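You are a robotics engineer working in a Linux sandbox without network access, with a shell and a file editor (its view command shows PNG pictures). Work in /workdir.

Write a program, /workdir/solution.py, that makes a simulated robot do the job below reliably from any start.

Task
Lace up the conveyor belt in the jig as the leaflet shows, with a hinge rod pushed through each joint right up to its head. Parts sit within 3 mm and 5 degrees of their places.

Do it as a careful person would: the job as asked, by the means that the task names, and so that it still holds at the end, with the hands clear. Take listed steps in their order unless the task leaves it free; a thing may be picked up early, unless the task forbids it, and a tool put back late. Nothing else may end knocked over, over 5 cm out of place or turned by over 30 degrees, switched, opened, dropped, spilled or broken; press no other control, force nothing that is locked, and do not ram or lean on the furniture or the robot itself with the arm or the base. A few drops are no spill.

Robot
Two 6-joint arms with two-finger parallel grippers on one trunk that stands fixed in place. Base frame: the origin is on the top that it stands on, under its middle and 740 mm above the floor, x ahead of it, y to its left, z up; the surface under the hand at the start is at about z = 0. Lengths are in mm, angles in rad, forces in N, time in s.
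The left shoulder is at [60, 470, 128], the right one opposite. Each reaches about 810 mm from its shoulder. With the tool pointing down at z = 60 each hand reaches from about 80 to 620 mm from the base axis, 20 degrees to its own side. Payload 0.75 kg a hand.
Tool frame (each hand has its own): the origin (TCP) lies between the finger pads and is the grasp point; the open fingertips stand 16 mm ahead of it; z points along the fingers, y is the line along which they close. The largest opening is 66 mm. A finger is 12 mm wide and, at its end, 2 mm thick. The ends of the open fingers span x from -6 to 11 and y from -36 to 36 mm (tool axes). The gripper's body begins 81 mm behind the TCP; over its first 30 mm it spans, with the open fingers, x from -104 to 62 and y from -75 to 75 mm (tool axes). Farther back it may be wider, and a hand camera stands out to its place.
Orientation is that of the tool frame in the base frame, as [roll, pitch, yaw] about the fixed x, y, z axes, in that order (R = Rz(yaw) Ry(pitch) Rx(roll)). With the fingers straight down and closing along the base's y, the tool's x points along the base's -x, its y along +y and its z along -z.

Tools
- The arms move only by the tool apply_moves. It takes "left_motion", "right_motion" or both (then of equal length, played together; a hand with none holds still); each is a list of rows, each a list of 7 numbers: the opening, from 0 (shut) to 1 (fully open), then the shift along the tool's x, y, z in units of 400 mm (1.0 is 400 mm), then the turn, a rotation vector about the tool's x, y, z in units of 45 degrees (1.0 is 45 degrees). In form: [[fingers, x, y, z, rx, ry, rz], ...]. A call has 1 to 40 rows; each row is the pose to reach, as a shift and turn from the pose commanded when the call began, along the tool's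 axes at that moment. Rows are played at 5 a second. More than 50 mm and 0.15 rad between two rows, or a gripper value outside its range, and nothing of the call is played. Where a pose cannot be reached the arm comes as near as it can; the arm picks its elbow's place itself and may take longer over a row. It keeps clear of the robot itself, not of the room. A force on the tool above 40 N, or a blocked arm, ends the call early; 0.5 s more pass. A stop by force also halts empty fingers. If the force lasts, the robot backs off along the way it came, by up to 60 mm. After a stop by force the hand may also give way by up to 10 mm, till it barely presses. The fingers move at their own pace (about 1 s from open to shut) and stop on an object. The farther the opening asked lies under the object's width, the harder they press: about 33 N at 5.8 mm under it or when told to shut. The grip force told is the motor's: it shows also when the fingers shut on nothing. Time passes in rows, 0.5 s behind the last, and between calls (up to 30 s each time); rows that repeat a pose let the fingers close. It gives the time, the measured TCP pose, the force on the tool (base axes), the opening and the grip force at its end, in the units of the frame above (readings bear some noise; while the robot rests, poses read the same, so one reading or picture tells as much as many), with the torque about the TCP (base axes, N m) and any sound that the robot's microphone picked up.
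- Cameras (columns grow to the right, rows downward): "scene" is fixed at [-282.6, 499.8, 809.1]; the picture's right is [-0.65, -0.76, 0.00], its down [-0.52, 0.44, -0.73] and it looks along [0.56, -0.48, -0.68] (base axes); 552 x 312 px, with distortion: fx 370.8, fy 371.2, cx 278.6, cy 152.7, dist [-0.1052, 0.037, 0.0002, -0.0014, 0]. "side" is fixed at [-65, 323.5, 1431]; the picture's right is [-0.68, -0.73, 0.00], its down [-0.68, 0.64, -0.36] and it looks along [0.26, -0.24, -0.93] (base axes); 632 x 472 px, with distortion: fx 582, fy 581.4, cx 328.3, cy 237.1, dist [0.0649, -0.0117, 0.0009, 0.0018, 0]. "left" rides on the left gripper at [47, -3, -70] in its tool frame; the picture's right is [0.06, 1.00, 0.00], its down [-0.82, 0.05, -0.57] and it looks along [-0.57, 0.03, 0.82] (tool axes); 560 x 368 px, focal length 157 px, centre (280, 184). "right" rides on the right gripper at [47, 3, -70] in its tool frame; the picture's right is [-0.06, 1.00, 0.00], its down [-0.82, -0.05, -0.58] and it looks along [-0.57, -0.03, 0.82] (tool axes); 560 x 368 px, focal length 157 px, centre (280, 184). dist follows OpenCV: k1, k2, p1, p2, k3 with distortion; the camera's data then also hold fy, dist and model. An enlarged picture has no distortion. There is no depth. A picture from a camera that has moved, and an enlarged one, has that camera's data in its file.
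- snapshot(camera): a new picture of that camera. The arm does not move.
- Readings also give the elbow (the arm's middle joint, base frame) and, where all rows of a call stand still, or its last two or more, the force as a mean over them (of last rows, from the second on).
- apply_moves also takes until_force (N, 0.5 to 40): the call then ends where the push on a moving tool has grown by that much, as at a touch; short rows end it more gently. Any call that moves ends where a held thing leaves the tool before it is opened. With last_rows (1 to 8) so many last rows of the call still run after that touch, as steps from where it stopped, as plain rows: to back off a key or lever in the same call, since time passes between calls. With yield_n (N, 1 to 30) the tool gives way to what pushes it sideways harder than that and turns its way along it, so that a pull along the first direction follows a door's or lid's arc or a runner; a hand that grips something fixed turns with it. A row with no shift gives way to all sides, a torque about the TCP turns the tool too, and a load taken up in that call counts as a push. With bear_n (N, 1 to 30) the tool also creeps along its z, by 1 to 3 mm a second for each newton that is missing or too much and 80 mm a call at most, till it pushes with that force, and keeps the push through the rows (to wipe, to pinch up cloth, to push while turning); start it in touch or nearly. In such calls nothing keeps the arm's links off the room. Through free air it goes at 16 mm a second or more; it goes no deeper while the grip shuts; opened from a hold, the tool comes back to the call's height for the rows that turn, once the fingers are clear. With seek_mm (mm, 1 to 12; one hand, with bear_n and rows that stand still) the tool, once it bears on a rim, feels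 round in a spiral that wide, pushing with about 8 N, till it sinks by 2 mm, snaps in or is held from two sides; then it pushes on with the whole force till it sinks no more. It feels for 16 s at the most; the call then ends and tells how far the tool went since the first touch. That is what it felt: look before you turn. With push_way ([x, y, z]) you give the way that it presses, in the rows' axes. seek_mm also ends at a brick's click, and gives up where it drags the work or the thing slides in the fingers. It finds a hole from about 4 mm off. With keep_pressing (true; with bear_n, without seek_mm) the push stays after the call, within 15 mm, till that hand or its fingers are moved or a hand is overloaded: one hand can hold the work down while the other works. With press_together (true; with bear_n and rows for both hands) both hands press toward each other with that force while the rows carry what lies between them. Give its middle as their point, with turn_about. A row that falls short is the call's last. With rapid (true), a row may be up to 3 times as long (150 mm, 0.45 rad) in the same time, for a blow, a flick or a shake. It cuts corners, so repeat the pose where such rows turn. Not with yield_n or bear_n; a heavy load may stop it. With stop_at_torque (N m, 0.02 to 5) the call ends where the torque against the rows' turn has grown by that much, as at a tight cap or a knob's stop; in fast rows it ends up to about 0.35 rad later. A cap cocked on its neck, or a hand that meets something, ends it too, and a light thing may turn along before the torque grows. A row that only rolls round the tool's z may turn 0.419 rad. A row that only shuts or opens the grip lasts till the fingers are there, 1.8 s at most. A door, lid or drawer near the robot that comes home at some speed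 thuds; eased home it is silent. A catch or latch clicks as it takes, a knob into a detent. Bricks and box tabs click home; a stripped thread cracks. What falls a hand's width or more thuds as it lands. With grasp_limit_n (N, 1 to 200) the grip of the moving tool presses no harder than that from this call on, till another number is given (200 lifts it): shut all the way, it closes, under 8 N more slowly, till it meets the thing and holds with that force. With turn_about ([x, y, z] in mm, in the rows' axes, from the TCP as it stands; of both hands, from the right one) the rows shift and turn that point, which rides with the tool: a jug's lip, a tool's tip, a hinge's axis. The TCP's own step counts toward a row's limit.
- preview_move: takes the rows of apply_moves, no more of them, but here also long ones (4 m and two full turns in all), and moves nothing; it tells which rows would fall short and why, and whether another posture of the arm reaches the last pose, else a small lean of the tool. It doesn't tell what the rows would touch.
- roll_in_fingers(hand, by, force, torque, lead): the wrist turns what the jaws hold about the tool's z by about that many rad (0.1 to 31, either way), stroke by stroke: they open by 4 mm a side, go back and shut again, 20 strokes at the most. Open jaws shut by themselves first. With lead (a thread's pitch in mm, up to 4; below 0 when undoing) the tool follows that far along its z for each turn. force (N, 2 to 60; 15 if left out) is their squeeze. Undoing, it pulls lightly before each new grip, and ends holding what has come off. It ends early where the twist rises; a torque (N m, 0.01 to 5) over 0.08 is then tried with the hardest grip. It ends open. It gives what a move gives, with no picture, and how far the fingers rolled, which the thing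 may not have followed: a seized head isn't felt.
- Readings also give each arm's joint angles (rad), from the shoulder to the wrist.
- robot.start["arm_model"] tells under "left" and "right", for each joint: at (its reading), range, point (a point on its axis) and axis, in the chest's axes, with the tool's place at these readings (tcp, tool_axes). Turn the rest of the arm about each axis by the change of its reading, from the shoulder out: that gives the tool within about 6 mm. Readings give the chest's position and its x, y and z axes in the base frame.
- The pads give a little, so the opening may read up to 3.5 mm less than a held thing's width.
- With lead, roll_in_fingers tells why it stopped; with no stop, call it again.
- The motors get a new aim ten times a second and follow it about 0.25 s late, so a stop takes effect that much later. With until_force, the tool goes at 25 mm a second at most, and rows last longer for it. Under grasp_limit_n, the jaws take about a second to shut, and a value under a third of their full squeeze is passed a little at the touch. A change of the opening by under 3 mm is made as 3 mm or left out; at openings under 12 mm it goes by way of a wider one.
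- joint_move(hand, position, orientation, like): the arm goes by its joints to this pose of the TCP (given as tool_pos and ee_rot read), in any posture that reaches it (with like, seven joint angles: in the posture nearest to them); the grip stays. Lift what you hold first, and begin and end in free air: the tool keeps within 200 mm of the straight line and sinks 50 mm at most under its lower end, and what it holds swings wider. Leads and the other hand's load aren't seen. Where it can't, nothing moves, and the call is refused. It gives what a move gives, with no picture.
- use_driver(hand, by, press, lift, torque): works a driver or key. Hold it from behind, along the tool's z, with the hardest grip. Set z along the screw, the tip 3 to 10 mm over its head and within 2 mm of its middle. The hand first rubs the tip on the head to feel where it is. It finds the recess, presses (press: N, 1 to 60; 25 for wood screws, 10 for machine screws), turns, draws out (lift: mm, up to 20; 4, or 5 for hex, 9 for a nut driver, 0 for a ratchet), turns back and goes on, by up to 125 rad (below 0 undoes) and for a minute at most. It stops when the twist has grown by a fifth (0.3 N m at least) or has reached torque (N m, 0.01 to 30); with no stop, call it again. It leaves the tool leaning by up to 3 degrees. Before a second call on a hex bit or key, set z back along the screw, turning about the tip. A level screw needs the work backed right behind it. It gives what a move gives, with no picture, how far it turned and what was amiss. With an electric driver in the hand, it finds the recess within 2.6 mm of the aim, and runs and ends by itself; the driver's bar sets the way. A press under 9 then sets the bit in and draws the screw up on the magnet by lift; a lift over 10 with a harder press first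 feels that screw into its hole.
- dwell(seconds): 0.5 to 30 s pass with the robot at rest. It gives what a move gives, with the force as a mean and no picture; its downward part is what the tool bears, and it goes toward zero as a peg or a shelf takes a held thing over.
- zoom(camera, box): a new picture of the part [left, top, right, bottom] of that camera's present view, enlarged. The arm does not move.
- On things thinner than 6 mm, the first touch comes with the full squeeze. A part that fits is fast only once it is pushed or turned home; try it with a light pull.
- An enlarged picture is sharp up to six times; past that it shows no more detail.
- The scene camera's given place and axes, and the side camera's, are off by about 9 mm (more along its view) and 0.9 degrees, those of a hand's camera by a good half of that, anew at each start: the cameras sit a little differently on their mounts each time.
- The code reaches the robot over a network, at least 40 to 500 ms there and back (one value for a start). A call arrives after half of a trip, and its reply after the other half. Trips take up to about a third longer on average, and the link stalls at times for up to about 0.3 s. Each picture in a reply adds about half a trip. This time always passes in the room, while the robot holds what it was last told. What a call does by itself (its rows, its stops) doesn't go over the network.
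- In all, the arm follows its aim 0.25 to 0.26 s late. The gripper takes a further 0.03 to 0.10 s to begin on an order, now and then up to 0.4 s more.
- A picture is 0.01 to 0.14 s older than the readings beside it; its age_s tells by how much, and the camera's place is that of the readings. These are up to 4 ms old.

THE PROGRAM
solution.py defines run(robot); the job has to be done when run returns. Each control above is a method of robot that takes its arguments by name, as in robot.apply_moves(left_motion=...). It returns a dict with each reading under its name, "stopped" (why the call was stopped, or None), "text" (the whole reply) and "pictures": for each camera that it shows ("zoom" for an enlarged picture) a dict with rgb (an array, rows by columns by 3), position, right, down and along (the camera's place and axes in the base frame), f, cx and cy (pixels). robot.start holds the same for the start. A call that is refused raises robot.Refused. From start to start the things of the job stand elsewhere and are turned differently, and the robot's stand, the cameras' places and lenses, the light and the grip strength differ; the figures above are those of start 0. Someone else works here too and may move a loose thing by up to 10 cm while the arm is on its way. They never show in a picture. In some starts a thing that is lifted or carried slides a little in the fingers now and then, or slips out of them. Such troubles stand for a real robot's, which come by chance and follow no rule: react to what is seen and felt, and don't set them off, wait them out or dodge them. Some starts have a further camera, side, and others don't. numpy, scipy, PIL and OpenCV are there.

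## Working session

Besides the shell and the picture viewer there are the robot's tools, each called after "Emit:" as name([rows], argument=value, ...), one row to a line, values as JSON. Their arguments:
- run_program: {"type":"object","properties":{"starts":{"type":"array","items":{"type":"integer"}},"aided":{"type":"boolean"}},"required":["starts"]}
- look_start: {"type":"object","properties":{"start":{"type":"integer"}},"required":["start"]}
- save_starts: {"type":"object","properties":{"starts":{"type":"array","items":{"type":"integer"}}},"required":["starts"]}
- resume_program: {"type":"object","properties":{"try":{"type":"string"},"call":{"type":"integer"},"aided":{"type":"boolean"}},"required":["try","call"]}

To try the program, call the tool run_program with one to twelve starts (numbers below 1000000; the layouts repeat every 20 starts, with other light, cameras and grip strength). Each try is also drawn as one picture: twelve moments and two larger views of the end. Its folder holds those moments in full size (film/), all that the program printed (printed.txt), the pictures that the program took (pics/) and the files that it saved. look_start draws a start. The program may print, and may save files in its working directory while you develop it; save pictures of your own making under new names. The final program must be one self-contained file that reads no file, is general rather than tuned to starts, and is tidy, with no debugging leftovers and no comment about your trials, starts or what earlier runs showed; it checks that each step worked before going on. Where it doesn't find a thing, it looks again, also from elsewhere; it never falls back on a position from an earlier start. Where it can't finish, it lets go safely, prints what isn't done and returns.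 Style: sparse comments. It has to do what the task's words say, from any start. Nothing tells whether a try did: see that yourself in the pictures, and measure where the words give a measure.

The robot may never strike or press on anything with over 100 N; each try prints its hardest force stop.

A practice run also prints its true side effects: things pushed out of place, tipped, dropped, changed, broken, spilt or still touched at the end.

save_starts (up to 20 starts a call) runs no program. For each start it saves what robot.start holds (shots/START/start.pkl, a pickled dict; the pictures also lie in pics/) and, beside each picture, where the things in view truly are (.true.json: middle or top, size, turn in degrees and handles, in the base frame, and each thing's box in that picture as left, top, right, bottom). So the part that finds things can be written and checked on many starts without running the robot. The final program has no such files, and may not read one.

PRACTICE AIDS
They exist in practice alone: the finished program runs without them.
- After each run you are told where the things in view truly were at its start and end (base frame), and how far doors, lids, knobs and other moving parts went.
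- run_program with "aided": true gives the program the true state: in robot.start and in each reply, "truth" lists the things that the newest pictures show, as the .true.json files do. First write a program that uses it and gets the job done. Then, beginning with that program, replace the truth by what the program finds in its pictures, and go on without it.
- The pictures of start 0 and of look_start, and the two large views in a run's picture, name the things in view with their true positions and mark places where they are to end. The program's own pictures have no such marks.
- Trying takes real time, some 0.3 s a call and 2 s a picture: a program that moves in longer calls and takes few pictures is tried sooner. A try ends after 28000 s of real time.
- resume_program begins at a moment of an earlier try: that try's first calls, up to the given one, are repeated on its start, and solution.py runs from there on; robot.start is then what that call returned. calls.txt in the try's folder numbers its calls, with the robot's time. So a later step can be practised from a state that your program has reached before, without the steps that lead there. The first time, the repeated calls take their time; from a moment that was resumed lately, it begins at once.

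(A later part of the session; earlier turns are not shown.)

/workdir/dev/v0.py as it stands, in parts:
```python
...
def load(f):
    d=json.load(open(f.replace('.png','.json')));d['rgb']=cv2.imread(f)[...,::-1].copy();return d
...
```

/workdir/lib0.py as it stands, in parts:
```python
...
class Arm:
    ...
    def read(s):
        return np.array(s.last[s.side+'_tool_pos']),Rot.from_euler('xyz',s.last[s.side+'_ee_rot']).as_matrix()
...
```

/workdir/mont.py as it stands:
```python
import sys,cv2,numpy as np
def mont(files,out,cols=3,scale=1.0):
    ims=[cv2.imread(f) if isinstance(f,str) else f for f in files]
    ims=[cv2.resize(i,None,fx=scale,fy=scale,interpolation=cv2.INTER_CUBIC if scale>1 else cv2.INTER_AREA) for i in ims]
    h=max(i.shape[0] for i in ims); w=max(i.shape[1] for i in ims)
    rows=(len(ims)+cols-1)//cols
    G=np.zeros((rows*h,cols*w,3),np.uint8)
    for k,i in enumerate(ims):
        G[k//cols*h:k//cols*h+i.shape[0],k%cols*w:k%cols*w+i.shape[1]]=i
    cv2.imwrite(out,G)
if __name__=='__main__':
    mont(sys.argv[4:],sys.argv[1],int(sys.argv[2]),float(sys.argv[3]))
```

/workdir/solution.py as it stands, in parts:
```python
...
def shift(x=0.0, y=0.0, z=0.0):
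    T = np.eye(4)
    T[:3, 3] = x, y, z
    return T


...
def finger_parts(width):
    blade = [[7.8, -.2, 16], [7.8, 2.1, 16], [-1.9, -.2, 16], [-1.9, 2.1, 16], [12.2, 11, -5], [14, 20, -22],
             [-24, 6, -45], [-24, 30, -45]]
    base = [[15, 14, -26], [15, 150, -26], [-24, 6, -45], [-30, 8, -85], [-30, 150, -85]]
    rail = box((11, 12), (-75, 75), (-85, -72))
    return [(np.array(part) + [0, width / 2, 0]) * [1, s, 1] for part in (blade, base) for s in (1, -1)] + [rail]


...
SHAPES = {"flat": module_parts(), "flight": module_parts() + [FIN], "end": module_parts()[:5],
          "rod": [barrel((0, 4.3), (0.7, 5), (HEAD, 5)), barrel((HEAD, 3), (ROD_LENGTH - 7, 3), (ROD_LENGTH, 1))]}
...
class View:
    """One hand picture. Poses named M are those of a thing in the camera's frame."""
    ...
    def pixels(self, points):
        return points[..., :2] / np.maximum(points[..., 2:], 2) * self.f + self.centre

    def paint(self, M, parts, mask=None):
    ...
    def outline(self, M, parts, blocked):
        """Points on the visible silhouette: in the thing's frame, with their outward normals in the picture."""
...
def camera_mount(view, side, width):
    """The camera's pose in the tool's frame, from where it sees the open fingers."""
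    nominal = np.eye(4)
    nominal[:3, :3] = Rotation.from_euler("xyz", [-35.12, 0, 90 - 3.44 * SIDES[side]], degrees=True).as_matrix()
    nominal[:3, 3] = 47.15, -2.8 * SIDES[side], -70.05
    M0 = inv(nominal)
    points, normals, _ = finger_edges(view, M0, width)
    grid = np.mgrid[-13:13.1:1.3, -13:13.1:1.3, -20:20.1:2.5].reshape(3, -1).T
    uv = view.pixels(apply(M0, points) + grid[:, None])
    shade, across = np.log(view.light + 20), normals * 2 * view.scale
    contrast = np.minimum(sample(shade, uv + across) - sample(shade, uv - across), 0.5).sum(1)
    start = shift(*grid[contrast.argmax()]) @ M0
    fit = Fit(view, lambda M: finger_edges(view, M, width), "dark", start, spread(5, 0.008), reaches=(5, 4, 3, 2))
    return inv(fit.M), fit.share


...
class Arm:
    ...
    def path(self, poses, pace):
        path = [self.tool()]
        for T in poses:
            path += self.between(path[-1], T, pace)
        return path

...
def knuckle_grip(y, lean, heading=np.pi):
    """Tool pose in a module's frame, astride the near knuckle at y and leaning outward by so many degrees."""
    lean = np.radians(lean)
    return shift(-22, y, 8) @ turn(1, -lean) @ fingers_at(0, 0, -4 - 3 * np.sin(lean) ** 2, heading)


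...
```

```bash
cd /workdir; cat src/c_map.py src/z_debug.py
```

```text
# ---------------------------------------------------------------- the map

LYING = {"blue": spread((40, 40, 0.3), (0.003, 0.003, 0.2)), "white": spread((30, 30, 0.3), (0.001, 0.004, 0.1))}
FALLEN = {"blue": spread(8, 0.12), "white": spread((15, 15, 10), (0.001, 0.1, 0.1))}
JOINT_OFFSET = np.array([.025, .04, .04, .06, .06, .05])
JOINT_DRIFT = np.array([.005, .009, .009, .010, .010, .010])


def ridges(white, cell):
    brush = cv2.getStructuringElement(cv2.MORPH_ELLIPSE, (int(7.5 / cell) * 2 + 1,) * 2)
    return np.clip(cv2.morphologyEx(np.log(cv2.blur(white, (3, 3)) + 10), cv2.MORPH_TOPHAT, brush) / 0.15, 0, 1)


def resting(kind, roll, pitch=0.0):
    """The pose of a module that is rolled about its length and touches the ground."""
    T = turn(0, pitch) @ turn(1, roll) @ shift(z=-THICK / 2)
    return shift(z=-apply(T, np.vstack(SHAPES[kind]))[:, 2].min()) @ T


class Thing:
    def __init__(self, kind, block=None, fallen=False):
        self.kind, self.block, self.fallen, self.base = kind, block, fallen, np.eye(4)
        self.slot, self.fin, self.seen, self.pinned, self.approaches = None, 0.0, None, False, []
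        self.colour, self.middle = ("white", [ROD_LENGTH / 2, 0, 0]) if kind == "rod" else ("blue", [0, 0, THICK / 2])

    @property
    def parts(self):
        return SHAPES[self.kind]

    @property
    def hull(self):
        """A flat module is given room for a fin until it has been seen to have none."""
        return HULLS["flight" if self.kind == "flat" and self.slot is None and self.fin > -10 else self.kind]


class Map:
    """A Kalman filter over the things' poses and the errors of the arms' joint readings."""

    def __init__(self):
        self.x, self.P = np.zeros(0), np.zeros((0, 0))
        self.things, self.jig, self.falls = [], None, {"blue": [], "white": []}

    def block(self, variances):
        n = len(self.x)
        self.x, self.P = np.r_[self.x, np.zeros(len(variances))], np.pad(self.P, (0, len(variances)))
        self.P[n:, n:] = np.diag(variances)
        return np.arange(n, len(self.x))

    def put(self, thing, T, S, beside=None):
        """Sets a thing's pose; beside another thing, it shares that one's error."""
        b = thing.block
        thing.base, self.x[b], self.P[b], self.P[:, b] = T, 0, 0, 0
        if beside:
            A = inv(self.pose(beside)) @ T
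            J = np.transpose([twist(inv(A) @ step(e) @ A) for e in 1e-5 * np.eye(6)]) / 1e-5
            self.P[b] = J @ self.P[beside.block]
            self.P[:, b] = self.P[:, beside.block] @ J.T
        self.loosen(thing, S)

    def loosen(self, thing, S):
        self.P[np.ix_(thing.block, thing.block)] += S

    def drift(self, block, travel):
        keep = np.exp(-0.02 - travel / 1.5)
        self.x[block] *= keep
        self.P[block] *= keep
        self.P[:, block] *= keep
        self.P[block, block] += JOINT_DRIFT ** 2 * (1 - keep ** 2)

    def pose(self, thing):
        return thing.base @ step(self.x[thing.block])

    def middle(self, thing):
        return apply(self.pose(thing), thing.middle)

    def camera(self, view):
        return view.arm.tool(view.q) @ view.arm.mount

    def relative(self, view, thing):
        return inv(self.camera(view)) @ self.pose(thing)

    def floor_at(self, p):
        x, y, _ = apply(inv(self.pose(self.jig)), p) if self.jig else (np.inf, 0, 0)
        return PLATE_Z if -237 < x < 55 and -82 < y < 88 else 0.0

    def on_jig(self, thing):
        return any(p[2] > PLATE_Z - 4 and self.floor_at(p) for p in apply(self.pose(thing), thing.hull[0][::3]))

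    def near_fall(self, colour, p):
        return any(norm(p[:2] - place[:2]) < 200 for place in self.falls[colour])

    # ------------------------------------------------------------ room

    def terrain(self, skip=None):
        """Boxes that stand on the table and cover what lies on it, each with the base frame in its own."""
        boxes = []
        for thing in self.things:
            if thing is not skip:
                T = self.pose(thing)
                level = inv(flat(T[0, 3], T[1, 3], 0, yaw_of(T) if thing.kind == "rod" else heading_of(T)))
                for points in (apply(level @ T, part) for part in thing.hull):
                    boxes.append((level, np.r_[points.min(0)[:2], -30], points.max(0)))
        if self.jig:
            J = inv(self.pose(self.jig))
            boxes += [(J, [-237, 76.5, -60], [55, 89, 15]), (J, [0, -72, -60], [55, 72, 23])]
            if skip is None or apply(self.pose(skip), skip.hull[0])[:, 2].min() < PLATE_Z - 4:
                boxes.append((J, [-237, -82, -60], [55, 89, 1]))
        return boxes

    def backdrop_gap(self, points):
        """Room before the leaflet and the wall. Their places are only known roughly, so it counts for less."""
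        if not self.jig:
            return np.inf
        points = apply(inv(self.pose(self.jig)), points)
        leaflet = box_gap(apply(inv(shift(55, 0, -PLATE_Z) @ turn(1, 0.47)), points), [0, -350, 0], [200, 195, 300])
        return 8 + 0.3 * min(leaflet, 250 - points[:, 0].max())

    def gap(self, points, terrain):
        return min(self.backdrop_gap(points), body_gap(points) + 8,
                   *(box_gap(apply(frame, points), low, high) for frame, low, high in terrain))

    @staticmethod
    def rise(points, terrain, floor):
        """How far points have to be lifted to pass over everything."""
        lifts = [0.0, floor - points[:, 2].min()]
        for frame, low, high in terrain:
            local = apply(frame, points)
            over = np.all((local > np.subtract(low, 16)) & (local < np.add(high, 16)), axis=1)
            lifts.append(high[2] + 13 - local[over, 2].min(initial=np.inf))
        return max(lifts)

    # ------------------------------------------------------------ measuring

    def linearise(self, view, thing):
        M, H = self.relative(view, thing), np.zeros((6, len(self.x)))
        back = inv(M)
        for i in np.r_[view.arm.offset, thing.block]:
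            self.x[i] += 1e-5
            H[:, i] = twist(back @ self.relative(view, thing)) / 1e-5
            self.x[i] -= 1e-5
        H[:, view.arm.wander] = H[:, view.arm.offset]
        return M, H

    def blocked(self, view, thing, T):
        """What may hide the outline of a thing at T, or has its colour."""
        mask, eye = view.hidden.copy(), inv(self.camera(view))
        for other in self.things:
            if other is not thing and other.kind != "rod":
                parts = [FIN] * (other.kind == "flight") if thing.fallen and thing.kind == "rod" else other.parts
                view.paint(eye @ self.pose(other), parts, mask)
            if other.pinned:
                view.paint(eye @ self.pose(other) @ BORE, [barrel((-HEAD - 1, 5.5), (0, 5.5))], mask)
        if thing.kind == "end":
            view.paint(eye @ T, [CLAMP] + FENCE, mask)
        elif self.jig and not (thing.fallen and apply(T, thing.hull[0])[:, 2].max() > PLATE_Z + 3):
            view.paint(eye @ self.pose(self.jig), [CLAMP] + FENCE + PLATE * bool(T[2, 3] < PLATE_Z - 3), mask)
        return cv2.dilate(mask, np.ones((3, 3)))

    def measure(self, view, thing, start=None):
        M, H = self.linearise(view, thing)
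        view.floor = spread(0.1 + 0.001 * norm(M[:3, 3]), 0.003)
        S = H @ self.P @ H.T + view.floor
        blocked = self.blocked(view, thing, self.pose(thing))
        reach = np.clip(2.5 * np.sqrt(np.trace(S[:3, :3])) * view.f[0] / norm(M[:3, 3]) / np.sqrt(view.scale), 5, 10)
        reaches = (5, 4, 3, 2) if start is not None else (reach, reach, 4, 3, 2)
        return Fit(view, lambda M: view.outline(M, thing.parts, blocked), thing.colour, M, S, start, reaches)

    def fuse(self, view, thing, fit):
        soften = inv(np.eye(6) + fit.A @ view.floor)
        A, g, x0 = soften @ fit.A, soften @ fit.g, self.x.copy()
        for _ in range(3):
            M, H = self.linearise(view, thing)
            gain = self.P @ H.T @ inv(np.eye(6) + A @ H @ self.P @ H.T)
            self.x = x0 + gain @ (g - A @ (twist(inv(fit.M) @ M) + H @ (x0 - self.x)))
        self.P -= gain @ A @ H @ self.P
        self.P = (self.P + self.P.T) / 2
        thing.seen = view
        self.tell_kind(view, thing, fit.M)

    def sight_bore(self, view, module):
        """Takes the mouth of a module's bore as a measurement across the line of sight."""
        M = self.relative(view, module)
        found = view.mouth(M @ BORE)
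        if found is None:
            return False
        M = M @ BORE @ shift(0, *found) @ inv(BORE)
        across = np.linalg.svd([inv(M)[:3, 3] - BORE[:3, 3]])[2][1:]
        J = np.c_[across, np.cross(BORE[:3, 3], across)] / 0.3
        view.floor = spread(0.1, 0.001)
        self.fuse(view, module, SimpleNamespace(M=M, A=J.T @ J, g=np.zeros(6)))
        MARKS.append(view.pixels(apply(M @ BORE, barrel((0, 3.6)))))  #D
        return True

    def tell_kind(self, view, thing, M):
        """Counts the pixels that speak for and against a fin on a loose module."""
        if thing.kind not in ("flat", "flight") or thing.slot is not None:
            return
        body = cv2.dilate(view.paint(M, SHAPES["flat"]), np.ones((4, 4))) | self.blocked(view, thing, self.pose(thing))
        fin = (cv2.erode(view.paint(M, [FIN]), np.ones((3, 3))) > 0) & (body == 0)
        votes = np.where(view.blue[fin] > BLUE, 1, -1 * (view.light[fin] > 40)).sum() / view.scale ** 2
        thing.fin = np.clip(thing.fin + votes, -60, 60)
        if abs(thing.fin) > 15:
            thing.kind = "flight" if thing.fin > 0 else "flat"

    def reverse(self, view, rod):
        """Turns a rod end for end in the map if its outline fits clearly better so."""
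        M, blocked = self.relative(view, rod), self.blocked(view, rod, self.pose(rod))
        outline = partial(view.outline, parts=rod.parts, blocked=blocked)
        same, other = (Fit(view, outline, "white", start, spread((3, 1, 0.3), 0.004)) for start in (M, M @ END_FOR_END))
        say(f'way {same.share:.2f}/{same.count:.0f} {other.share:.2f}/{other.count:.0f}')  #D
        if other.share < same.share + 0.05 or other.count < max(same.count, 25):
            return False
        say('REVERSED', desc(self.pose(rod)).round())  #D
        self.put(rod, self.pose(rod) @ END_FOR_END, (FALLEN if rod.fallen else LYING)["white"])
        return True

    def exposed(self, view, thing, M=None):
        """The share of a thing's points that lie in the picture and not behind the fingers."""
        points = apply(self.relative(view, thing) if M is None else M, np.vstack(thing.parts))
        uv = view.pixels(points)
        u, v = uv[view.inside(uv) & (points[:, 2] > 5)].astype(int).T
        return np.sum(view.hidden[v, u] == 0) / len(points)

    def track(self, view, thing):
        far = norm(self.relative(view, thing)[:3, 3]) > 520
        if far or self.exposed(view, thing) < (0.25 if thing.slot is None else 0.1):
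            return
        fit = self.measure(view, thing)
        if fit.share and not (fit.share > 0.75 and fit.surprise < 5):
            start = self.match(view, thing, self.pose(thing), 22, np.radians([-6, -3, 0, 3, 6]))[1]
            fit = self.measure(view, thing, inv(self.camera(view)) @ start)
        if fit.share > 0.62 and fit.count > 10 and fit.surprise < 6:
            self.fuse(view, thing, fit)
        elif fit.count > 25 and fit.surprise < 3 and abs(thing.fin) <= 15:
            self.tell_kind(view, thing, fit.M)

    # ------------------------------------------------------------ finding

    def match(self, view, thing, T, radius, turns):
        """Template search over places near T, in the picture as laid flat on the plane of the thing."""
        C, cell, middle = self.camera(view), 1.0 if thing.kind == "rod" else 2.5, apply(T, thing.middle)
        half, margin, z = int(100 / cell), int(radius / cell), middle[2]
        where = view.ground(inv(C), middle, half + margin, cell, z)
        if thing.kind == "rod":
            evidence = 2 * ridges(sample(view.white, where), cell) - 1
        else:
            evidence = np.clip((sample(view.blue, where) - BLUE) * 6, -1, 1)
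        taken = view.hidden if thing.kind == "end" else self.blocked(view, thing, T)
        evidence *= sample(1 - taken.astype(np.float32), where, cv2.BORDER_CONSTANT)
        best = (-1.0, T)
        for angle in turns:
            turned = shift(*middle) @ turn(2, angle) @ shift(*-middle) @ T
            shape = np.zeros((2 * half + 1, 2 * half + 1), np.float32)
            for part, value in [(p, 1) for p in thing.parts] + [(CLAMP, 0)] * (thing.kind == "end"):
                rays = apply(turned, part) - C[:3, 3]
                cast = C[:2, 3] + rays[:, :2] * (z - C[2, 3]) / np.minimum(rays[:, 2:], -1)
                corners = np.round(((cast - middle[:2]) / cell + half) * 16).astype(np.int32)
                cv2.fillConvexPoly(shape, cv2.convexHull(corners), value, shift=4)
            template = (1.5 * shape - 0.5 * cv2.dilate(shape, np.ones((7, 7)))) / max(shape.sum(), 1) ** 0.5
            _, score, _, (i, j) = cv2.minMaxLoc(cv2.matchTemplate(evidence, template, cv2.TM_CCORR))
            if score > best[0]:
                best = (score, shift((i - margin) * cell, (j - margin) * cell) @ turned)
        return best

    def adopt(self, view, kind, T, fallen=False):
        """Takes a thing at T into the map if the picture bears it out."""
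        thing = Thing(kind, self.block(np.zeros(6)), fallen)
        self.put(thing, T, (FALLEN if fallen else LYING)[thing.colour])
        fit = self.measure(view, thing, self.relative(view, thing))
        if (fit.share < (0.82 if kind == "rod" and not fallen else 0.75) or fit.count < (12 if kind == "end" else 20)
                or fit.surprise > 5 or self.exposed(view, thing, fit.M) < 0.6):
            self.x, self.P = self.x[:-6], self.P[:-6, :-6]
            return False
        self.fuse(view, thing, fit)
        self.things = [t for t in self.things if t.slot is not None or t.colour != thing.colour or t.seen is view
                       or norm(self.middle(t) - self.middle(thing)) > (18 if kind == "rod" else 40)]
        self.things.append(thing)
        if kind == "end":
            self.jig, thing.slot = thing, 0
        return True

    def fresh_patch(self, view, tried):
        """The nearest blue patch that nothing in the map explains: its pixels, place and area."""
        C, known, patches = self.camera(view), view.hidden | tried, []
        for thing in self.things:
            if thing.kind != "rod" and (thing.seen is view or thing.slot is not None):
                view.paint(self.relative(view, thing), thing.parts, known)
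        fresh = (view.blue > BLUE) & (cv2.dilate(known, np.ones((7, 7))) == 0)
        count, labels, stats, centres = cv2.connectedComponentsWithStats(fresh.astype(np.uint8))
        for k in range(1, count):
            ray = C[:3, :3] @ np.r_[(centres[k] - view.centre) / view.f, 1]
            depth = (10 - C[2, 3]) / min(ray[2], -1e-3)
            p = C[:3, 3] + depth * ray
            area = stats[k, cv2.CC_STAT_AREA] * (depth / view.f[0]) ** 2
            if area > 1000 and -ray[2] > 0.6 * norm(ray) and -100 < p[0] < 720 and abs(p[1]) < 600:
                patches.append((depth * norm(ray), k, p, area))
        if patches:
            _, k, p, area = min(patches)
            return labels == k, p, area

    def discover_modules(self, view):
        tried = view.blank()
        for _ in range(10):
            patch = self.fresh_patch(view, tried)
            if patch is None:
                return
            pixels, p, area = patch
            options = []
            for kind in ("flat", "flight") + ("end",) * (self.jig is None):
                turns = np.radians(np.arange(-40, 41, 5) if kind == "end" else np.arange(0, 180, 7.5))
                T = flat(p[0], p[1], PLATE_Z if kind == "end" else self.floor_at(p), 0)
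                options.append((*self.match(view, Thing(kind), T, 50 if area < 12000 else 110, turns), kind))
            options.sort(key=lambda o: -o[0])
            if self.near_fall("blue", p):
                found = self.adopt(view, *self.fallen_module(view, options[0][1]), fallen=True)
            else:
                found = any(self.adopt(view, kind, T) for _, T, kind in options[:2])
            if not found:
                tried[pixels] = 1

    def fallen_module(self, view, level):
        """The kind and pose of a module near a level guess, which may lean, stand on edge or lie on its back."""
        C, options, fits = self.camera(view), [], []
        turns = np.radians([a + b for a in (0, 180) for b in (-14, -7, 0, 7, 14)])
        for kind, roll, pitch in product(("flat", "flight"), np.radians(np.arange(0, 181, 30)), (0, 0.24, -0.24)):
            if kind == "flat" or roll < 2.2:
                thing = Thing(kind, fallen=True)
                options.append((*self.match(view, thing, level @ resting(kind, roll, pitch), 40, turns), thing))
        for _, T, thing in sorted(options, key=lambda o: -o[0])[:10]:
            blocked = self.blocked(view, thing, T)
            fit = Fit(view, lambda M: view.outline(M, thing.parts, blocked), "blue", inv(C) @ T, spread(12, 0.2),
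                      reaches=(8, 6, 4, 3, 2))
            fits.append((fit.count * fit.share ** 3, thing.kind, C @ fit.M))
            say('   fallen', thing.kind, desc(T).round(), desc(C @ fit.M).round(), f'{_:.1f} {fit.share:.2f} {fit.count:.0f}')  #D
        return max(fits, key=lambda f: f[0])[1:]

    def discover_rods(self, view):
        C, half, cell = self.camera(view), 170, 1.5
        middle = C[:3, 3] + 0.25 * (C[2, 3] - RACK_Z) * C[:3, 2]
        where = view.ground(inv(C), middle, half, cell, RACK_Z)
        known = view.hidden.copy()
        for thing in self.things:
            if thing.kind == "rod" and thing.seen is view:
                view.paint(self.relative(view, thing), thing.parts, known)
            elif thing.slot:
                view.paint(self.relative(view, thing), [VERGE], known)
        free = sample(1 - cv2.dilate(known, np.ones((5, 5))).astype(np.float32), where, cv2.BORDER_CONSTANT)
        evidence = ridges(sample(view.white, where), cell) * free
        score, angles = np.zeros_like(evidence), np.zeros_like(evidence)
        for angle in np.arange(0, 180, 2.0):
            warp = cv2.getRotationMatrix2D((half, half), angle, 1)
            level = cv2.warpAffine(evidence, warp, evidence.shape)
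            line, longer = (cv2.blur(level, (n, 3), borderType=cv2.BORDER_CONSTANT) for n in (101, 131))
            line -= 0.6 * (131 * longer - 101 * line) / 30 + (np.roll(line, 6, 0) + np.roll(line, -6, 0)) / 2
            line = cv2.warpAffine(line, warp, evidence.shape, flags=cv2.INTER_LINEAR | cv2.WARP_INVERSE_MAP)
            angles[line > score], score = angle, np.maximum(score, line)
        found = []
        while score.max() > 0.45 and len(found) < 8:
            at = np.array(cv2.minMaxLoc(score)[3])
            angle = np.radians(angles[at[1], at[0]])
            found.append(view.rod_along(inv(C) @ flat(*middle[:2] + (at - half) * cell, RACK_Z, angle)))
            ends = at + np.outer([80, -80], [np.cos(angle), np.sin(angle)])
            cv2.line(score, *map(tuple, ends.astype(int).tolist()), 0, 14)
        for ends in (ends for ends in found if ends is not None):
            C = self.camera(view)
            rays = ends @ C[:3, :3].T
            rays *= (RACK_Z - C[2, 3]) / rays[:, 2:]
            fallen = self.near_fall("white", C[:3, 3] + rays.mean(0))
            head, tip = C[:3, 3] + rays * (ROD_LENGTH / norm(rays[1] - rays[0]) if fallen else 1)
            T = flat(*(head + tip) / 2, np.arctan2(*(tip - head)[1::-1])) @ shift(-ROD_LENGTH / 2)
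            if -15 < T[2, 3] < 70:
                self.adopt(view, "rod", T, fallen)


import pickle, traceback, os, warnings
warnings.simplefilter('ignore')
np.set_printoptions(suppress=True, linewidth=200, precision=1)
LOG, SHOTS, FITS, LINES, REPLIES, MARKS = [], [], [], [], [], []
SAVE = True
def say(*a):
    LINES.append(' '.join(str(x) for x in a))
def desc(T): return np.r_[T[:3,3],Rotation.from_matrix(T[:3,:3]).as_euler('xyz',degrees=True)].round(2)
_measure = Map.measure
def measure(self, view, thing, start=None):
    fit = _measure(self, view, thing, start); FITS.append((view, fit))
    view.__dict__.setdefault('notes', []).append(f"{thing.kind}{thing.slot if thing.slot is not None else ''}{'*' if start is not None else ''}:{fit.share:.2f}/{fit.count:.0f}" + (f"/s{fit.surprise:.1f}" if fit.share else ''))
    return fit
Map.measure = measure
def shown(job, view):
    n = len(SHOTS); im = SHOTS[-1][1]['rgb'][..., ::-1].copy()
    if not hasattr(view, 'told'): say(f'  [{n}] call {len(REPLIES) - 1}', view.arm.side[0], *[x for x in getattr(view, 'notes', []) if '0.00/0' not in x])
    view.told = True
    for m in MARKS: cv2.polylines(im, [np.round(m * 16).astype(np.int32)], True, (0, 255, 255), 1, cv2.LINE_AA, 4)
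    MARKS.clear()
    for v, f in FITS:
        if v is view and f.share:
            for u, g in zip(v.pixels(apply(f.M, f.points)), f.good):
                cv2.circle(im, tuple(np.round(u * 16).astype(int).tolist()), 8, (0, 255, 0) if g else (0, 0, 255), -1, cv2.LINE_AA, 4)
    cv2.putText(im, str(n), (5, 360), 0, .7, (0, 255, 255), 2)
    if SAVE: cv2.imwrite(f'v{n:03d}.jpg', im, [cv2.IMWRITE_JPEG_QUALITY, 92])
    FITS[:] = [x for x in FITS if x[0] is view]
    if len(SHOTS) > 1: SHOTS[-2] = None
class Tap:
    def __init__(s, robot): s.r = robot; s.start = robot.start; s.Refused = robot.Refused; REPLIES.append(('start', {}, robot.start))
    def __getattr__(s, name):
        def call(**kw):
            r = getattr(s.r, name)(**kw); REPLIES.append((name, kw, r))
            if name == 'apply_moves' and (r['stopped'] or 'short' in r['text']): say('STOP', len(REPLIES) - 1, r['stopped'], r['text'][:300])
            return r
        return call
_run = run
def run(robot):
    try: _run(Tap(robot))
    except Exception: say(traceback.format_exc()); print('EXC', traceback.format_exc()[-300:])
    finally:
        open('log.txt', 'w').write('\n'.join(LINES) + '\n'); pickle.dump((REPLIES, LOG), open('rec.pkl', 'wb'))
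```

```bash
cd /workdir; export OPENBLAS_NUM_THREADS=1; ls runs | tail -30; cat > dev/cam_cmp.py <<'E'
import pickle,sys,glob,numpy as np
for d in sorted(glob.glob('runs/04[46]_start*')):
    try: R,L=pickle.load(open(d+'/rec.pkl','rb'))
    except Exception as e: print(d,e); continue
    s=R[0][2]['pictures']
    print(d,[(k,round(s[k]['f'],1),s[k]['rgb'].shape[:2],round(s[k]['cy'],1)) for k in ('left','right')])
E
python dev/cam_cmp.py; sed -n 1,60p runs/046_start165/log.txt | cut -c1-220
```

```text
042_start134
043_start123
043_start124
043_start127
043_start134
044_start149
044_start151
044_start152
044_start153
044_start154
044_start155
044_start156
044_start157
044_start158
044_start159
044_start160
044_start161
045_start162
045_start163
045_start164
045_start165
045_start166
045_start167
045_start168
045_start169
045_start170
045_start171
045_start172
045_start173
046_start165
runs/044_start149 [('left', 156.6, (368, 560), 184.0), ('right', 156.6, (368, 560), 184.0)]
runs/044_start151 [('left', 156.6, (368, 560), 184.0), ('right', 156.6, (368, 560), 184.0)]
runs/044_start152 [('left', 156.6, (368, 560), 184.0), ('right', 156.6, (368, 560), 184.0)]
runs/044_start153 [('left', 156.6, (368, 560), 184.0), ('right', 156.6, (368, 560), 184.0)]
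runs/044_start154 [('left', 156.6, (368, 560), 184.0), ('right', 156.6, (368, 560), 184.0)]
runs/044_start155 [('left', 156.6, (368, 560), 184.0), ('right', 156.6, (368, 560), 184.0)]
runs/044_start156 [('left', 156.6, (368, 560), 184.0), ('right', 156.6, (368, 560), 184.0)]
runs/044_start157 [('left', 156.6, (368, 560), 184.0), ('right', 156.6, (368, 560), 184.0)]
runs/044_start158 [('left', 156.6, (368, 560), 184.0), ('right', 156.6, (368, 560), 184.0)]
runs/044_start159 [('left', 156.6, (368, 560), 184.0), ('right', 156.6, (368, 560), 184.0)]
runs/044_start160 [('left', 156.6, (368, 560), 184.0), ('right', 156.6, (368, 560), 184.0)]
runs/044_start161 [('left', 156.6, (368, 560), 184.0), ('right', 156.6, (368, 560), 184.0)]
runs/046_start165 [('left', 156.6, (368, 560), 184.0), ('right', 156.6, (368, 560), 184.0)]
route [68.1]
  [3] call 6 r rod*:0.98/66/s0.3 rod*:0.98/64/s0.1 rod*:1.00/64/s0.2 rod*:0.99/61/s0.1 rod*:0.99/62/s0.1 rod*:0.39/13/s0.9
route [54.5]
  [4] call 8 r rod:1.00/23/s0.8 rod:1.00/32/s0.5 rod:0.99/14/s0.7 rod:1.00/41/s0.6 flat*:0.30/5/s0.5 flight*:0.35/7/s0.8 end*:0.89/21/s0.3 flat*:0.78/13/s1.6 flight*:0.35/7/s0.1 flat*:0.47/9/s0.3 flight*:0.44/8/s0.5 flat
route [54.]
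route [47.]
  [5] call 11 l flat*:0.96/71/s1.2 flat*:0.94/51/s1.4 flight*:0.96/45/s1.2 flat*:0.88/29/s0.3 flat*:0.91/26/s0.7
route [39.5]
  [6] call 13 l flat:0.97/82/s0.6 flat:0.97/63/s1.6 flat:0.78/90/s2.0 flight:0.89/62/s1.9 end0:0.82/18/s1.3 flat:0.88/19/s1.3 flight*:0.35/9/s0.3 flat*:0.42/8/s1.1
route [31.]
  [7] call 15 l end0:0.82/61/s1.7 flat:0.84/82/s3.5 flat:0.89/42/s0.6 flight:0.96/82/s0.8 flight:0.92/73/s0.9
map rod[ 310. -506.  109.]0 rod[ 344. -493.  110.]0 rod[ 377. -482.  110.]0 rod[ 443. -458.  110.]0 rod[ 410. -470.  110.]0 end[405.  -1.  -1.]0 flight[384. 358.  92.]60 flat[211. 233.   8.]0 flight[447. 219.   1.]33 fla
grip left [384. 358.  -0.   0.  -0. -88.] [9.5, 15] cost 0
route [15.4]
  [8] call 19 l flight:0.93/205/s1.9
  [9] call 21 l flight:0.80/279/s2.6
  [10] call 24 l flight:0.74/230/s1.8 flight*:0.73/228/s1.8
pick err [-0.1 -0.7 -0.8] [386.3 356.3   0.    0.   -0.1  92. ]
width 17.5
hold 0.69 n 241 [ 1.5  0.5  0.7 -0.2 -1.4  0. ] w 17.5
  [11] call 27 l
route [8.]
hold 0.76 n 182 [-0.1  0.1 -0.1  0.2  1.4  0.1] w 17.5
  [12] call 31 l end0:0.80/22/s0.6 flat:0.98/55/s1.6 flat:0.94/31/s0.5
hover [-26.1  -1.1  30.    0.8   0.1   0.6]
hold 0.77 n 211 [ 0.  -0.   0.   0.2 -0.1  0.1] w 17.5
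  [13] call 33 l flat:0.96/36/s0.6
hold 0.77 n 204 [ 0.   0.1 -0.  -0.   0.  -0. ] w 17.5
  [14] call 35 l flat:0.95/34/s0.7
seen [-24.7   0.1   1.5   0.    0.3  -0.2]
slide 2.0 [-11.9  -0.3   1.5   0.   -0.1  -0.4]
slide on [-4.6 -1.   1.6 -0.  -0.1 -0.3]
slide home [ 1.5 -0.9  1.2 -0.1 -0.  -0.4]
route [37.9]
  [15] call 42 l flight1:0.88/80/s0.5 end0:1.00/15/s1.0 flat:0.97/114/s1.3 flight:1.00/69/s0.6 flat:0.99/37/s0.5
joint 1 [-0.8 -0.7 -0.3]
route [41.2]
rod [ 410. -471.   25.   -0.   -0.  109.] 0.0 cost 4
route [34.8]
  [16] call 45 r rod:1.00/83/s1.1 rod:0.89/40/s0.7 rod:1.00/58/s0.6 rod:0.94/34/s0.7 rod:0.65/30/s2.3 rod*:0.60/27/s2.0
way 1.00/83 0.83/74
  [17] call 47 r rod:0.94/88/s0.4 rod:0.87/43/s0.5 rod:1.00/57/s0.6 rod:0.93/32/s0.7 rod:0.67/32/s0.7 rod*:0.66/31/s0.7 flight1:0.55/8/s1.1 flight1*:0.55/8/s1.1
way 0.94/88 0.79/74
  [18] call 50 r rod:0.97/95/s0.2 rod:0.82/43/s0.3 rod:1.00/61/s0.2 rod:0.80/29/s0.4 rod:0.43/19/s1.1 rod*:0.55/25/s1.3 flight1:0.72/11/s0.8 flight1*:0.71/11/s0.8
way 0.97/95 0.80/77
pick err [ 0.4 -0.1  0.9] [ 412.3 -470.1   24.9    0.     0.1  109.6]
width 4.5
route [10.2]
  [19] call 54 r flight1:0.96/48/s0.8 end0:1.00/19/s1.2 flat:0.97/29/s1.5
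joint 1 [-0.5 -0.8 -0.3]
hold 0.98 n 63 [-0.5 -0.   0.5 -0.   4.6  0. ] w 4.5
  [20] call 56 r
tip [-8.3 -2.2 13.6]
hold 0.98 n 67 [ 0.   0.  -0.  -0.  -0.1 -0. ] w 4.5
  [21] call 58 r
mouth 1.03 1.25 0.0
bore [-31.2  -1.    3.2]
hold 0.98 n 67 [ 0.  -0.   0.1 -0.   0.   0. ] w 4.5
  [22] call 62 r
mouth 0.94 -0.25 -0.5
```

```bash
cd /workdir; grep -n -A22 "^grip" runs/046_start165/log.txt | sed -n 75,150p | cut -c1-200; grep -h -B3 "^hover " runs/044_start15[1-4]/log.txt | grep -v "^--" | grep "call" | cut -c1-200
```

```text
190-  [54] call 179 l flight:0.88/194/s1.2 flat:0.78/23/s0.6
191-  [55] call 181 l flight:0.83/281/s1.8
192-  [56] call 184 l flight:0.75/209/s1.4
193-pick err [-0.7 -0.6 -0.8] [447.9 220.2   0.1  -0.    0.3   1.5]
194-width 17.5
195-hold 0.77 n 229 [ 2.1  1.1  0.6 -0.4 -1.  -0.6] w 17.5
196-  [57] call 187 l
197-route [0.3]
198-hold 0.76 n 194 [ 0.2  0.1 -0.3  0.1  1.2  0.1] w 17.5
199-  [58] call 189 l flat:0.89/37/s0.7
200-hover, unseen [-31.2  -1.9  27.5   0.6   1.7   0. ]
201-route [49.1]
202-hold 0.78 n 184 [-0. -0.  0. -0. -0.  0.] w 17.5
203-  [59] call 191 l flat:0.90/48/s0.7
204-hover, unseen [-13.6  -3.4  36.    0.1  -0.1   0.2]
205-route [51.1]
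206-hold 0.79 n 200 [-0. -0. -0. -0.  0.  0.] w 17.5
207-  [60] call 193 l flat:0.90/39/s0.4
208-hover, unseen [-24.7  -3.9  69.7   0.1   0.1  -0.1]
209-SETBACK advance (6,) the end of the belt cannot be made out 
210-hold 0.78 n 198 [-0.  0.  0. -0.  0.  0.] w 17.5
--
246:grip left [330. 240.  -0.   0.   0.   2.] [9.5, 15] cost 0
247-route [46.8]
248-  [71] call 217 l flight:0.92/206/s1.2
249-  [72] call 219 l flight:0.85/300/s1.9
250-  [73] call 222 l flight:0.78/231/s1.6
251-pick err [ 0.4  0.2 -0.6] [330.6 239.7   0.1   0.1   0.2   1.5]
252-width 17.5
253-hold 0.75 n 243 [ 2.3 -0.   0.6 -0.2 -1.  -0.3] w 17.5
254-  [74] call 225 l
255-route [29.8]
256-hold 0.74 n 222 [ 0.2  0.  -0.3  0.1  1.1  0.1] w 17.5
257-  [75] call 227 l flat:0.91/38/s0.9
258-hover, unseen [-31.4  -1.3  23.2   1.1   1.7   0.3]
259-route [49.7]
260-hold 0.79 n 188 [-0.1  0.1 -0.1 -0.1  0.2  0. ] w 17.5
261-  [76] call 229 l flat:0.89/47/s0.7
262-hover, unseen [-15.7  -3.2  31.5   0.6   0.4   0.3]
263-route [53.]
264-hold 0.77 n 197 [ 0.1 -0.   0.  -0.  -0.1 -0. ] w 17.5
265-  [77] call 231 l flat:0.87/34/s0.2
266-hover, unseen [-24.   -5.5  71.1  -0.1  -0.1   0. ]
267-SETBACK advance (6,) the end of the belt cannot be made out 
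268-hold 0.77 n 196 [ 0. -0. -0. -0.  0. -0.] w 17.5
--
304:grip left [329. 241.  -0.   0.   0.   2.] [9.5, 15] cost 0
305-route [47.4]
306-  [88] call 255 l flight:0.92/198/s1.2
307-  [89] call 257 l flight:0.85/297/s1.9
308-  [90] call 260 l flight:0.78/231/s1.7
309-pick err [ 0.5 -0.9 -0.6] [328.6 240.5   0.    0.1   0.2   1.7]
310-width 17.5
311-hold 0.77 n 246 [ 2.3  1.1  0.8 -0.3 -1.1 -0.4] w 17.5
312-  [91] call 263 l
313-route [30.2]
314-hold 0.71 n 206 [-0.6  0.1 -1.3 -0.   3.   0.2] w 17.5
315-  [92] call 265 l flat:0.91/40/s0.8
316-hover, unseen [-32.4  -0.6  23.8   0.9   3.6   0.4]
317-route [50.1]
318-hold 0.71 n 166 [ 0.1 -0.1  0.1  0.  -0.1 -0. ] w 17.5
319-  [93] call 267 l flat:0.92/50/s0.4
320-hover, unseen [-15.9  -3.2  31.9   0.5   0.1  -0.1]
321-route [52.1]
322-hold 0.73 n 172 [-0.4  0.2 -1.1 -0.1  3.4  0.2] w 17.5
323-  [94] call 269 l flat:0.89/39/s0.5
324-hover, unseen [-23.9  -4.1  69.4  -0.2   3.6   0.1]
325-SETBACK advance (6,) the end of the belt cannot be made out 
326-hold 0.69 n 162 [ 0.3  0.3  0.2 -0.6 -0.9  0.2] w 17.5
--
362:grip left [329. 241.  -0.   0.   0.   2.] [9.5, 15] cost 0
363-route [47.3]
364-  [105] call 293 l flight:0.91/201/s1.1
365-  [106] call 295 l flight:0.85/301/s2.0
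366-  [107] call 298 l flight:0.77/231/s1.8
367-pick err [ 0.   0.6 -1.3] [329.  240.5   0.    0.1   0.1   1.8]
  [12] call 30 l end0:0.87/138/s1.1 flat:1.00/105/s1.1 rod:0.98/27/s0.5 rod:1.00/51/s2.5
  [30] call 98 l flight1:0.89/134/s0.8 flat:1.00/66/s1.1 rod:0.99/65/s1.4 rod:0.98/49/s0.4 rod:0.94/27/s0.9
  [49] call 166 l flat2:0.87/134/s1.0 rod:0.98/63/s1.7 rod:0.97/42/s1.1 rod:0.91/17/s0.7
  [57] call 193 l flat3:0.88/129/s0.7 rod:0.98/86/s0.9 rod:0.95/64/s1.0
  [65] call 216 l flight4:0.89/137/s1.0 rod:0.95/55/s0.7
  [14] call 36 l end0:0.80/107/s1.0
  [32] call 101 l flight1:0.81/124/s0.8
  [50] call 167 l flat2:0.78/122/s2.0
  [58] call 194 l flat3:0.81/116/s0.6
  [66] call 217 l flight4:0.83/121/s0.8
  [13] call 32 l end0:0.96/140/s1.2 flat:1.00/131/s0.9 rod:1.00/20/s0.3
  [31] call 97 l flight1:0.99/143/s1.2 flat:1.00/139/s0.9 rod:1.00/19/s0.5
  [49] call 162 l flat2:0.95/132/s0.6 flat:1.00/69/s1.1 rod:0.98/39/s0.6
  [57] call 185 l flat3:0.95/130/s0.6 rod:0.97/51/s0.6 rod:0.97/46/s0.2
  [65] call 208 l flight4:0.91/120/s0.5 rod:0.98/63/s0.9 rod:0.96/53/s0.7 rod:0.96/32/s0.5
  [12] call 28 l end0:0.89/141/s1.3 flat:0.97/73/s2.2
  [31] call 98 l flight1:0.84/132/s0.9 flat:1.00/106/s1.1
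  [49] call 163 l flat2:0.91/117/s1.1 flat:1.00/58/s0.8
  [57] call 187 l flat3:0.90/127/s0.7
  [65] call 211 l flight4:0.85/133/s0.8
```

```bash
cd /workdir; export OPENBLAS_NUM_THREADS=1; python mont.py /tmp/m.png 2 1 runs/046_start165/v012.jpg runs/044_start151/v012.jpg runs/046_start165/v010.jpg runs/044_start151/v010.jpg; cat > dev/mnt.py <<'E'
import pickle,sys,glob,numpy as np
sys.path.insert(0,'/workdir')
import importlib.util
src=open('/workdir/solution.py').read()
g={}
exec(compile(src,'sol','exec'),g)
for d in sorted(glob.glob('runs/04[46]_start*')):
    R,L=pickle.load(open(d+'/rec.pkl','rb'))
    out=[]
    for name,kw,r in R[:6]:
        if name=='zoom':
            side=kw['camera']; p=r['pictures']['zoom']
            v=g['View'](p,p['f']/156.6)
            m,sh=g['camera_mount'](v,side,R[0][2][side+'_grip_width'])
            out.append((side[0],g['desc'](m).round(1).tolist(),round(sh,2)))
    print(d[-8:],out)
E
python dev/mnt.py
```

```text
start149 [('l', [44.4, -1.8, -64.0, -35.1, 0.4, 86.1], np.float64(0.99)), ('r', [46.1, 3.0, -58.6, -34.9, -0.5, 93.5], np.float64(0.96))]
start151 [('l', [49.9, -1.9, -66.3, -35.5, -0.1, 85.7], np.float64(0.99)), ('r', [49.3, 8.4, -77.4, -35.4, 0.2, 94.1], np.float64(1.0))]
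start152 [('l', [46.5, -1.9, -63.4, -35.0, 0.7, 86.2], np.float64(0.91)), ('r', [49.6, 7.4, -70.4, -34.8, -0.4, 93.2], np.float64(0.96))]
start153 [('l', [51.0, -5.9, -79.6, -35.0, -0.2, 86.0], np.float64(0.98)), ('r', [46.6, 2.3, -65.8, -35.5, -0.2, 94.1], np.float64(0.97))]
start154 [('l', [47.1, -2.0, -66.8, -35.5, -0.2, 86.3], np.float64(0.97)), ('r', [51.4, 7.3, -81.6, -35.1, -0.7, 93.2], np.float64(0.99))]
start155 [('l', [46.8, 0.8, -65.7, -35.1, 0.0, 86.5], np.float64(0.97)), ('r', [49.8, -2.7, -79.0, -34.6, -0.4, 93.8], np.float64(1.0))]
start156 [('l', [47.8, -0.1, -74.4, -35.1, -0.1, 86.5], np.float64(0.99)), ('r', [53.0, 6.6, -77.1, -36.0, -0.4, 94.3], np.float64(1.0))]
start157 [('l', [41.4, -2.0, -65.4, -35.7, 0.5, 86.4], np.float64(0.91)), ('r', [41.4, -0.4, -68.3, -35.0, -0.2, 93.7], np.float64(0.92))]
start158 [('l', [44.1, 1.9, -69.2, -35.3, 0.6, 86.6], np.float64(0.99)), ('r', [41.7, 2.1, -67.5, -35.5, -0.3, 93.7], np.float64(0.99))]
start159 [('l', [49.9, -2.3, -77.9, -35.1, 0.2, 86.2], np.float64(0.93)), ('r', [49.0, 5.6, -72.4, -34.8, -0.8, 93.4], np.float64(1.0))]
start160 [('l', [46.4, -4.3, -73.8, -35.3, 0.4, 86.1], np.float64(0.9)), ('r', [44.0, 4.8, -67.8, -34.9, -0.1, 93.9], np.float64(0.94))]
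start161 [('l', [50.8, -8.6, -76.3, -35.7, 0.1, 86.6], np.float64(1.0)), ('r', [41.9, -0.1, -63.3, -35.8, -0.4, 94.0], np.float64(0.96))]
start165 [('l', [32.8, -4.2, -55.2, -35.3, -0.6, 86.2], np.float64(0.85)), ('r', [37.4, 2.8, -60.2, -35.9, -0.4, 93.6], np.float64(0.99))]
```

View /tmp/m.png

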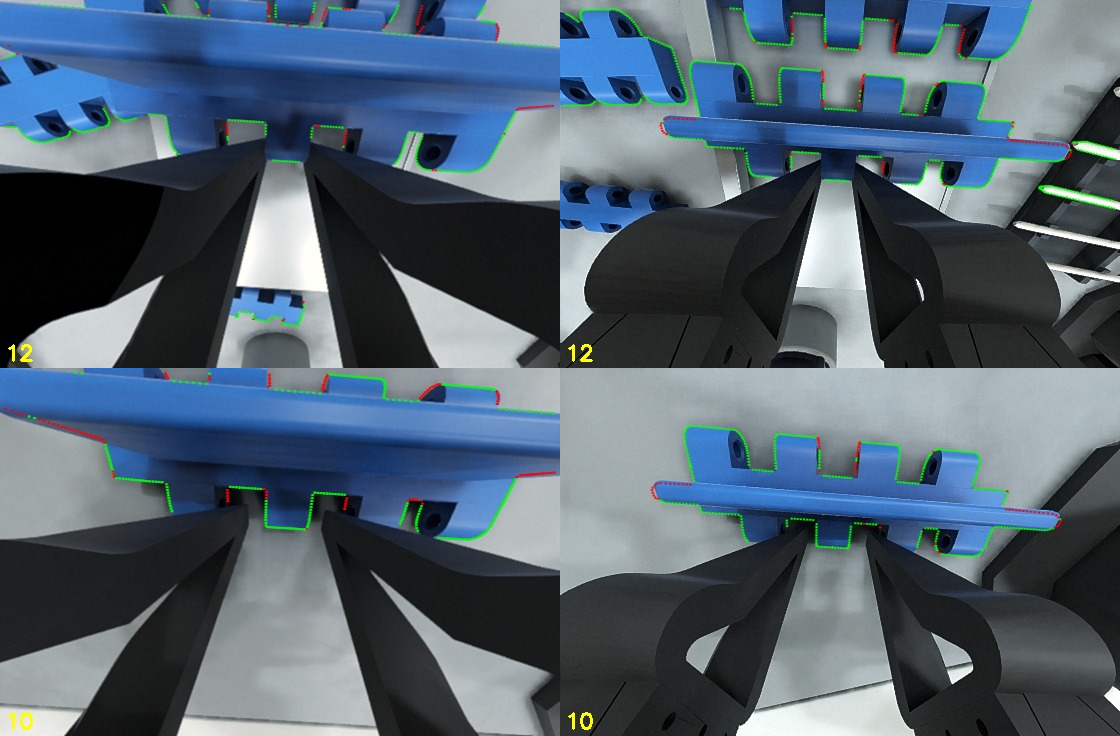

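```bash
cd /workdir; export OPENBLAS_NUM_THREADS=1; ls dev | tr '\n' ' '; cat > dev/vis.py <<'E'
import pickle,sys,glob,numpy as np,cv2
from numpy.linalg import inv
g={}
exec(compile(open('/workdir/solution.py').read(),'sol','exec'),g)
globals().update({k:v for k,v in g.items() if not k.startswith('__')})
R,L=pickle.load(open('runs/046_start165/rec.pkl','rb'))
pic=R[0][2]['pictures']['left']
def mount(x,y,z):
    T=shift(x,y,z); T[:3,:3]=Rotation.from_euler('xyz',[-35.3,-.6,86.2],degrees=True).as_matrix(); return T
for m in (mount(32.8,-4.2,-55.2),mount(40,-3,-60),mount(47,-3,-70)):
  for lean in (15,8,24,0):
    hold=inv(knuckle_grip(9.5,lean))
    v=View(pic); v.hidden=cv2.dilate(v.paint(inv(m),finger_parts(17.5))|v.paint(inv(m)@hold,SHAPES['flight']),np.ones((3,3)))
    res=[]
    for x,y,z in product(range(-60,61,8),(-4,-60,-100,60,100),(29,45,70)):
        C=shift(x,y,z)@inv(hold)@m
        bl=cv2.dilate(v.paint(inv(C)@shift(76),SHAPES['flat'],v.hidden.copy()),np.ones((3,3)))
        w=v.outline(inv(C)@shift(38),SHAPES['flat'],bl)[2].sum()
        res.append((round(w),x,y,z))
    print(m[:3,3],lean,'nominal',[r for r in res if r[1:]==(-28,-4,29)],'centre',sorted([r for r in res if r[2]==-4])[::-1][:3],'side',sorted([r for r in res if r[2]!=-4])[::-1][:4])
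E
time python dev/vis.py
```

```text
arm.pkl cam_cmp.py dat.py fing.pkl fins.py heads.py kin.py lay.pkl lay.py lay2.py layouts.pkl lib.py load.py mnt.py p1.py p2.py p3.py pics.py plan.py q1.py replay.py rods.py slips.py t1.py t2.py t3.py t4.py u1.py u2.py u3.py u4.py v0.py [ 32.8  -4.2 -55.2] 15 nominal [(47, -28, -4, 29)] centre [(47, -28, -4, 29), (44, -36, -4, 45), (41, -44, -4, 70)] side [(83, 44, -100, 45), (80, 36, -100, 45), (78, -36, 60, 29), (77, 44, -100, 29)]
[ 32.8  -4.2 -55.2] 8 nominal [(10, -28, -4, 29)] centre [(65, -12, -4, 29), (55, -20, -4, 45), (52, -20, -4, 70)] side [(74, 52, -100, 45), (70, 44, -100, 45), (69, 44, -100, 29), (60, 44, -60, 29)]
[ 32.8  -4.2 -55.2] 24 nominal [(5, -28, -4, 29)] centre [(31, 60, -4, 29), (24, 52, -4, 29), (15, 60, -4, 45)] side [(86, 36, -100, 45), (86, 20, -100, 45), (85, 28, -100, 45), (82, 44, -100, 45)]
[ 32.8  -4.2 -55.2] 0 nominal [(0, -28, -4, 29)] centre [(72, -4, -4, 29), (54, -4, -4, 70), (53, -12, -4, 70)] side [(68, -4, -60, 29), (58, 4, -60, 29), (47, 52, -100, 29), (46, 12, -60, 29)]
[ 40.  -3. -60.] 15 nominal [(117, -28, -4, 29)] centre [(117, -28, -4, 29), (112, -36, -4, 29), (111, -36, -4, 45)] side [(128, -44, 60, 45), (127, -36, 60, 29), (123, -36, 60, 45), (122, -52, 60, 70)]
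[ 40.  -3. -60.] 8 nominal [(125, -28, -4, 29)] centre [(125, -28, -4, 29), (118, -20, -4, 29), (104, -28, -4, 45)] side [(134, -28, 60, 29), (121, -36, 60, 45), (119, -28, 60, 45), (119, -44, 60, 70)]
[ 40.  -3. -60.] 24 nominal [(79, -28, -4, 29)] centre [(125, -44, -4, 29), (122, -52, -4, 45), (117, -36, -4, 29)] side [(140, -44, 60, 29), (126, -52, 60, 45), (125, -36, 60, 29), (115, -36, -100, 29)]
[ 40.  -3. -60.] 0 nominal [(68, -28, -4, 29)] centre [(125, -12, -4, 29), (104, -12, -4, 45), (98, -20, -4, 45)] side [(119, -28, 60, 45), (115, -20, 60, 45), (106, -28, 60, 70), (99, -36, 60, 70)]
[ 47.  -3. -70.] 15 nominal [(137, -28, -4, 29)] centre [(154, -36, -4, 29), (142, -36, -4, 45), (139, -44, -4, 45)] side [(152, -36, 60, 29), (145, -36, 60, 45), (143, -36, -60, 45), (141, -28, 60, 29)]
[ 47.  -3. -70.] 8 nominal [(171, -28, -4, 29)] centre [(171, -28, -4, 29), (158, -28, -4, 45), (148, -36, -4, 45)] side [(161, -28, 60, 45), (158, -28, 60, 29), (158, -28, -60, 29), (158, -36, 60, 45)]
[ 47.  -3. -70.] 24 nominal [(109, -28, -4, 29)] centre [(142, -36, -4, 29), (134, -44, -4, 29), (133, -44, -4, 45)] side [(144, -36, 60, 29), (141, -36, -60, 29), (139, -36, -100, 29), (137, -44, 60, 29)]
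[ 47.  -3. -70.] 0 nominal [(141, -28, -4, 29)] centre [(178, -20, -4, 29), (154, -28, -4, 45), (149, -28, -4, 70)] side [(171, -20, -60, 29), (161, -20, 60, 29), (158, -28, 60, 45), (154, -28, 60, 70)]
real	0m7.051s
user	0m6.951s
sys	0m0.096s
```

```bash
cd /workdir; export OPENBLAS_NUM_THREADS=1; cat > dev/mnt2.py <<'E'
import pickle,sys,glob,numpy as np,cv2
src=open('/workdir/solution.py').read()
src2=src.replace('-20:20.1:2.5','-30:30.1:2.5').replace('return inv(fit.M), fit.share','FITS.append((view,fit)); return inv(fit.M), fit.share')
g={}; exec(compile(src,'sol','exec'),g)
h={}; exec(compile(src2,'sol','exec'),h)
al=[]
for d in sorted(glob.glob('runs/04[46]_start*')+glob.glob('runs/03[4-9]_start*')):
    try: R,L=pickle.load(open(d+'/rec.pkl','rb'))
    except Exception: continue
    for name,kw,r in R[:6]:
        if name=='zoom':
            side=kw['camera']; p=r['pictures']['zoom']
            o=[]
            for G in (g,h):
                v=G['View'](p,p['f']/156.6)
                m,sh=G['camera_mount'](v,side,R[0][2][side+'_grip_width'])
                o.append((m[:3,3].round(1),round(float(sh),2)))
            dd=o[1][0]-[47.15,-2.8*g['SIDES'][side],-70.05]
            al.append([dd[1],dd@[-.82,0,-.57],dd@[-.57,0,.82],o[1][1]])
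            if np.abs(o[0][0]-o[1][0]).max()>.2 or '165' in d: print(d,side,o)
            if '165' in d and side=='left':
                v,f=h['FITS'][-1]; im=p['rgb'][...,::-1].copy()
                for u,gd in zip(v.pixels(h['apply'](f.M,f.points)),f.good): cv2.circle(im,tuple(np.round(u*16).astype(int).tolist()),16,(0,255,0) if gd else (0,0,255),-1,cv2.LINE_AA,4)
                cv2.imwrite('/tmp/cal.png',cv2.resize(im,None,fx=1.6,fy=1.6))
al=np.array(al); print(len(al),al.std(0),al.min(0),al.max(0))
E
time python dev/mnt2.py
```

```text
runs/046_start165 left [(array([ 32.8,  -4.2, -55.2]), 0.85), (array([ 32.8,  -4.2, -55.2]), 0.85)]
runs/046_start165 right [(array([ 37.4,   2.8, -60.2]), 0.99), (array([ 37.4,   2.8, -60.2]), 0.99)]
94 [2.8 3.1 6.5 0. ] [ -8.3  -7.2 -12.    0.8] [ 5.6  6.2 20.4  1. ]
real	0m24.279s
user	0m11.104s
sys	0m13.895s
```

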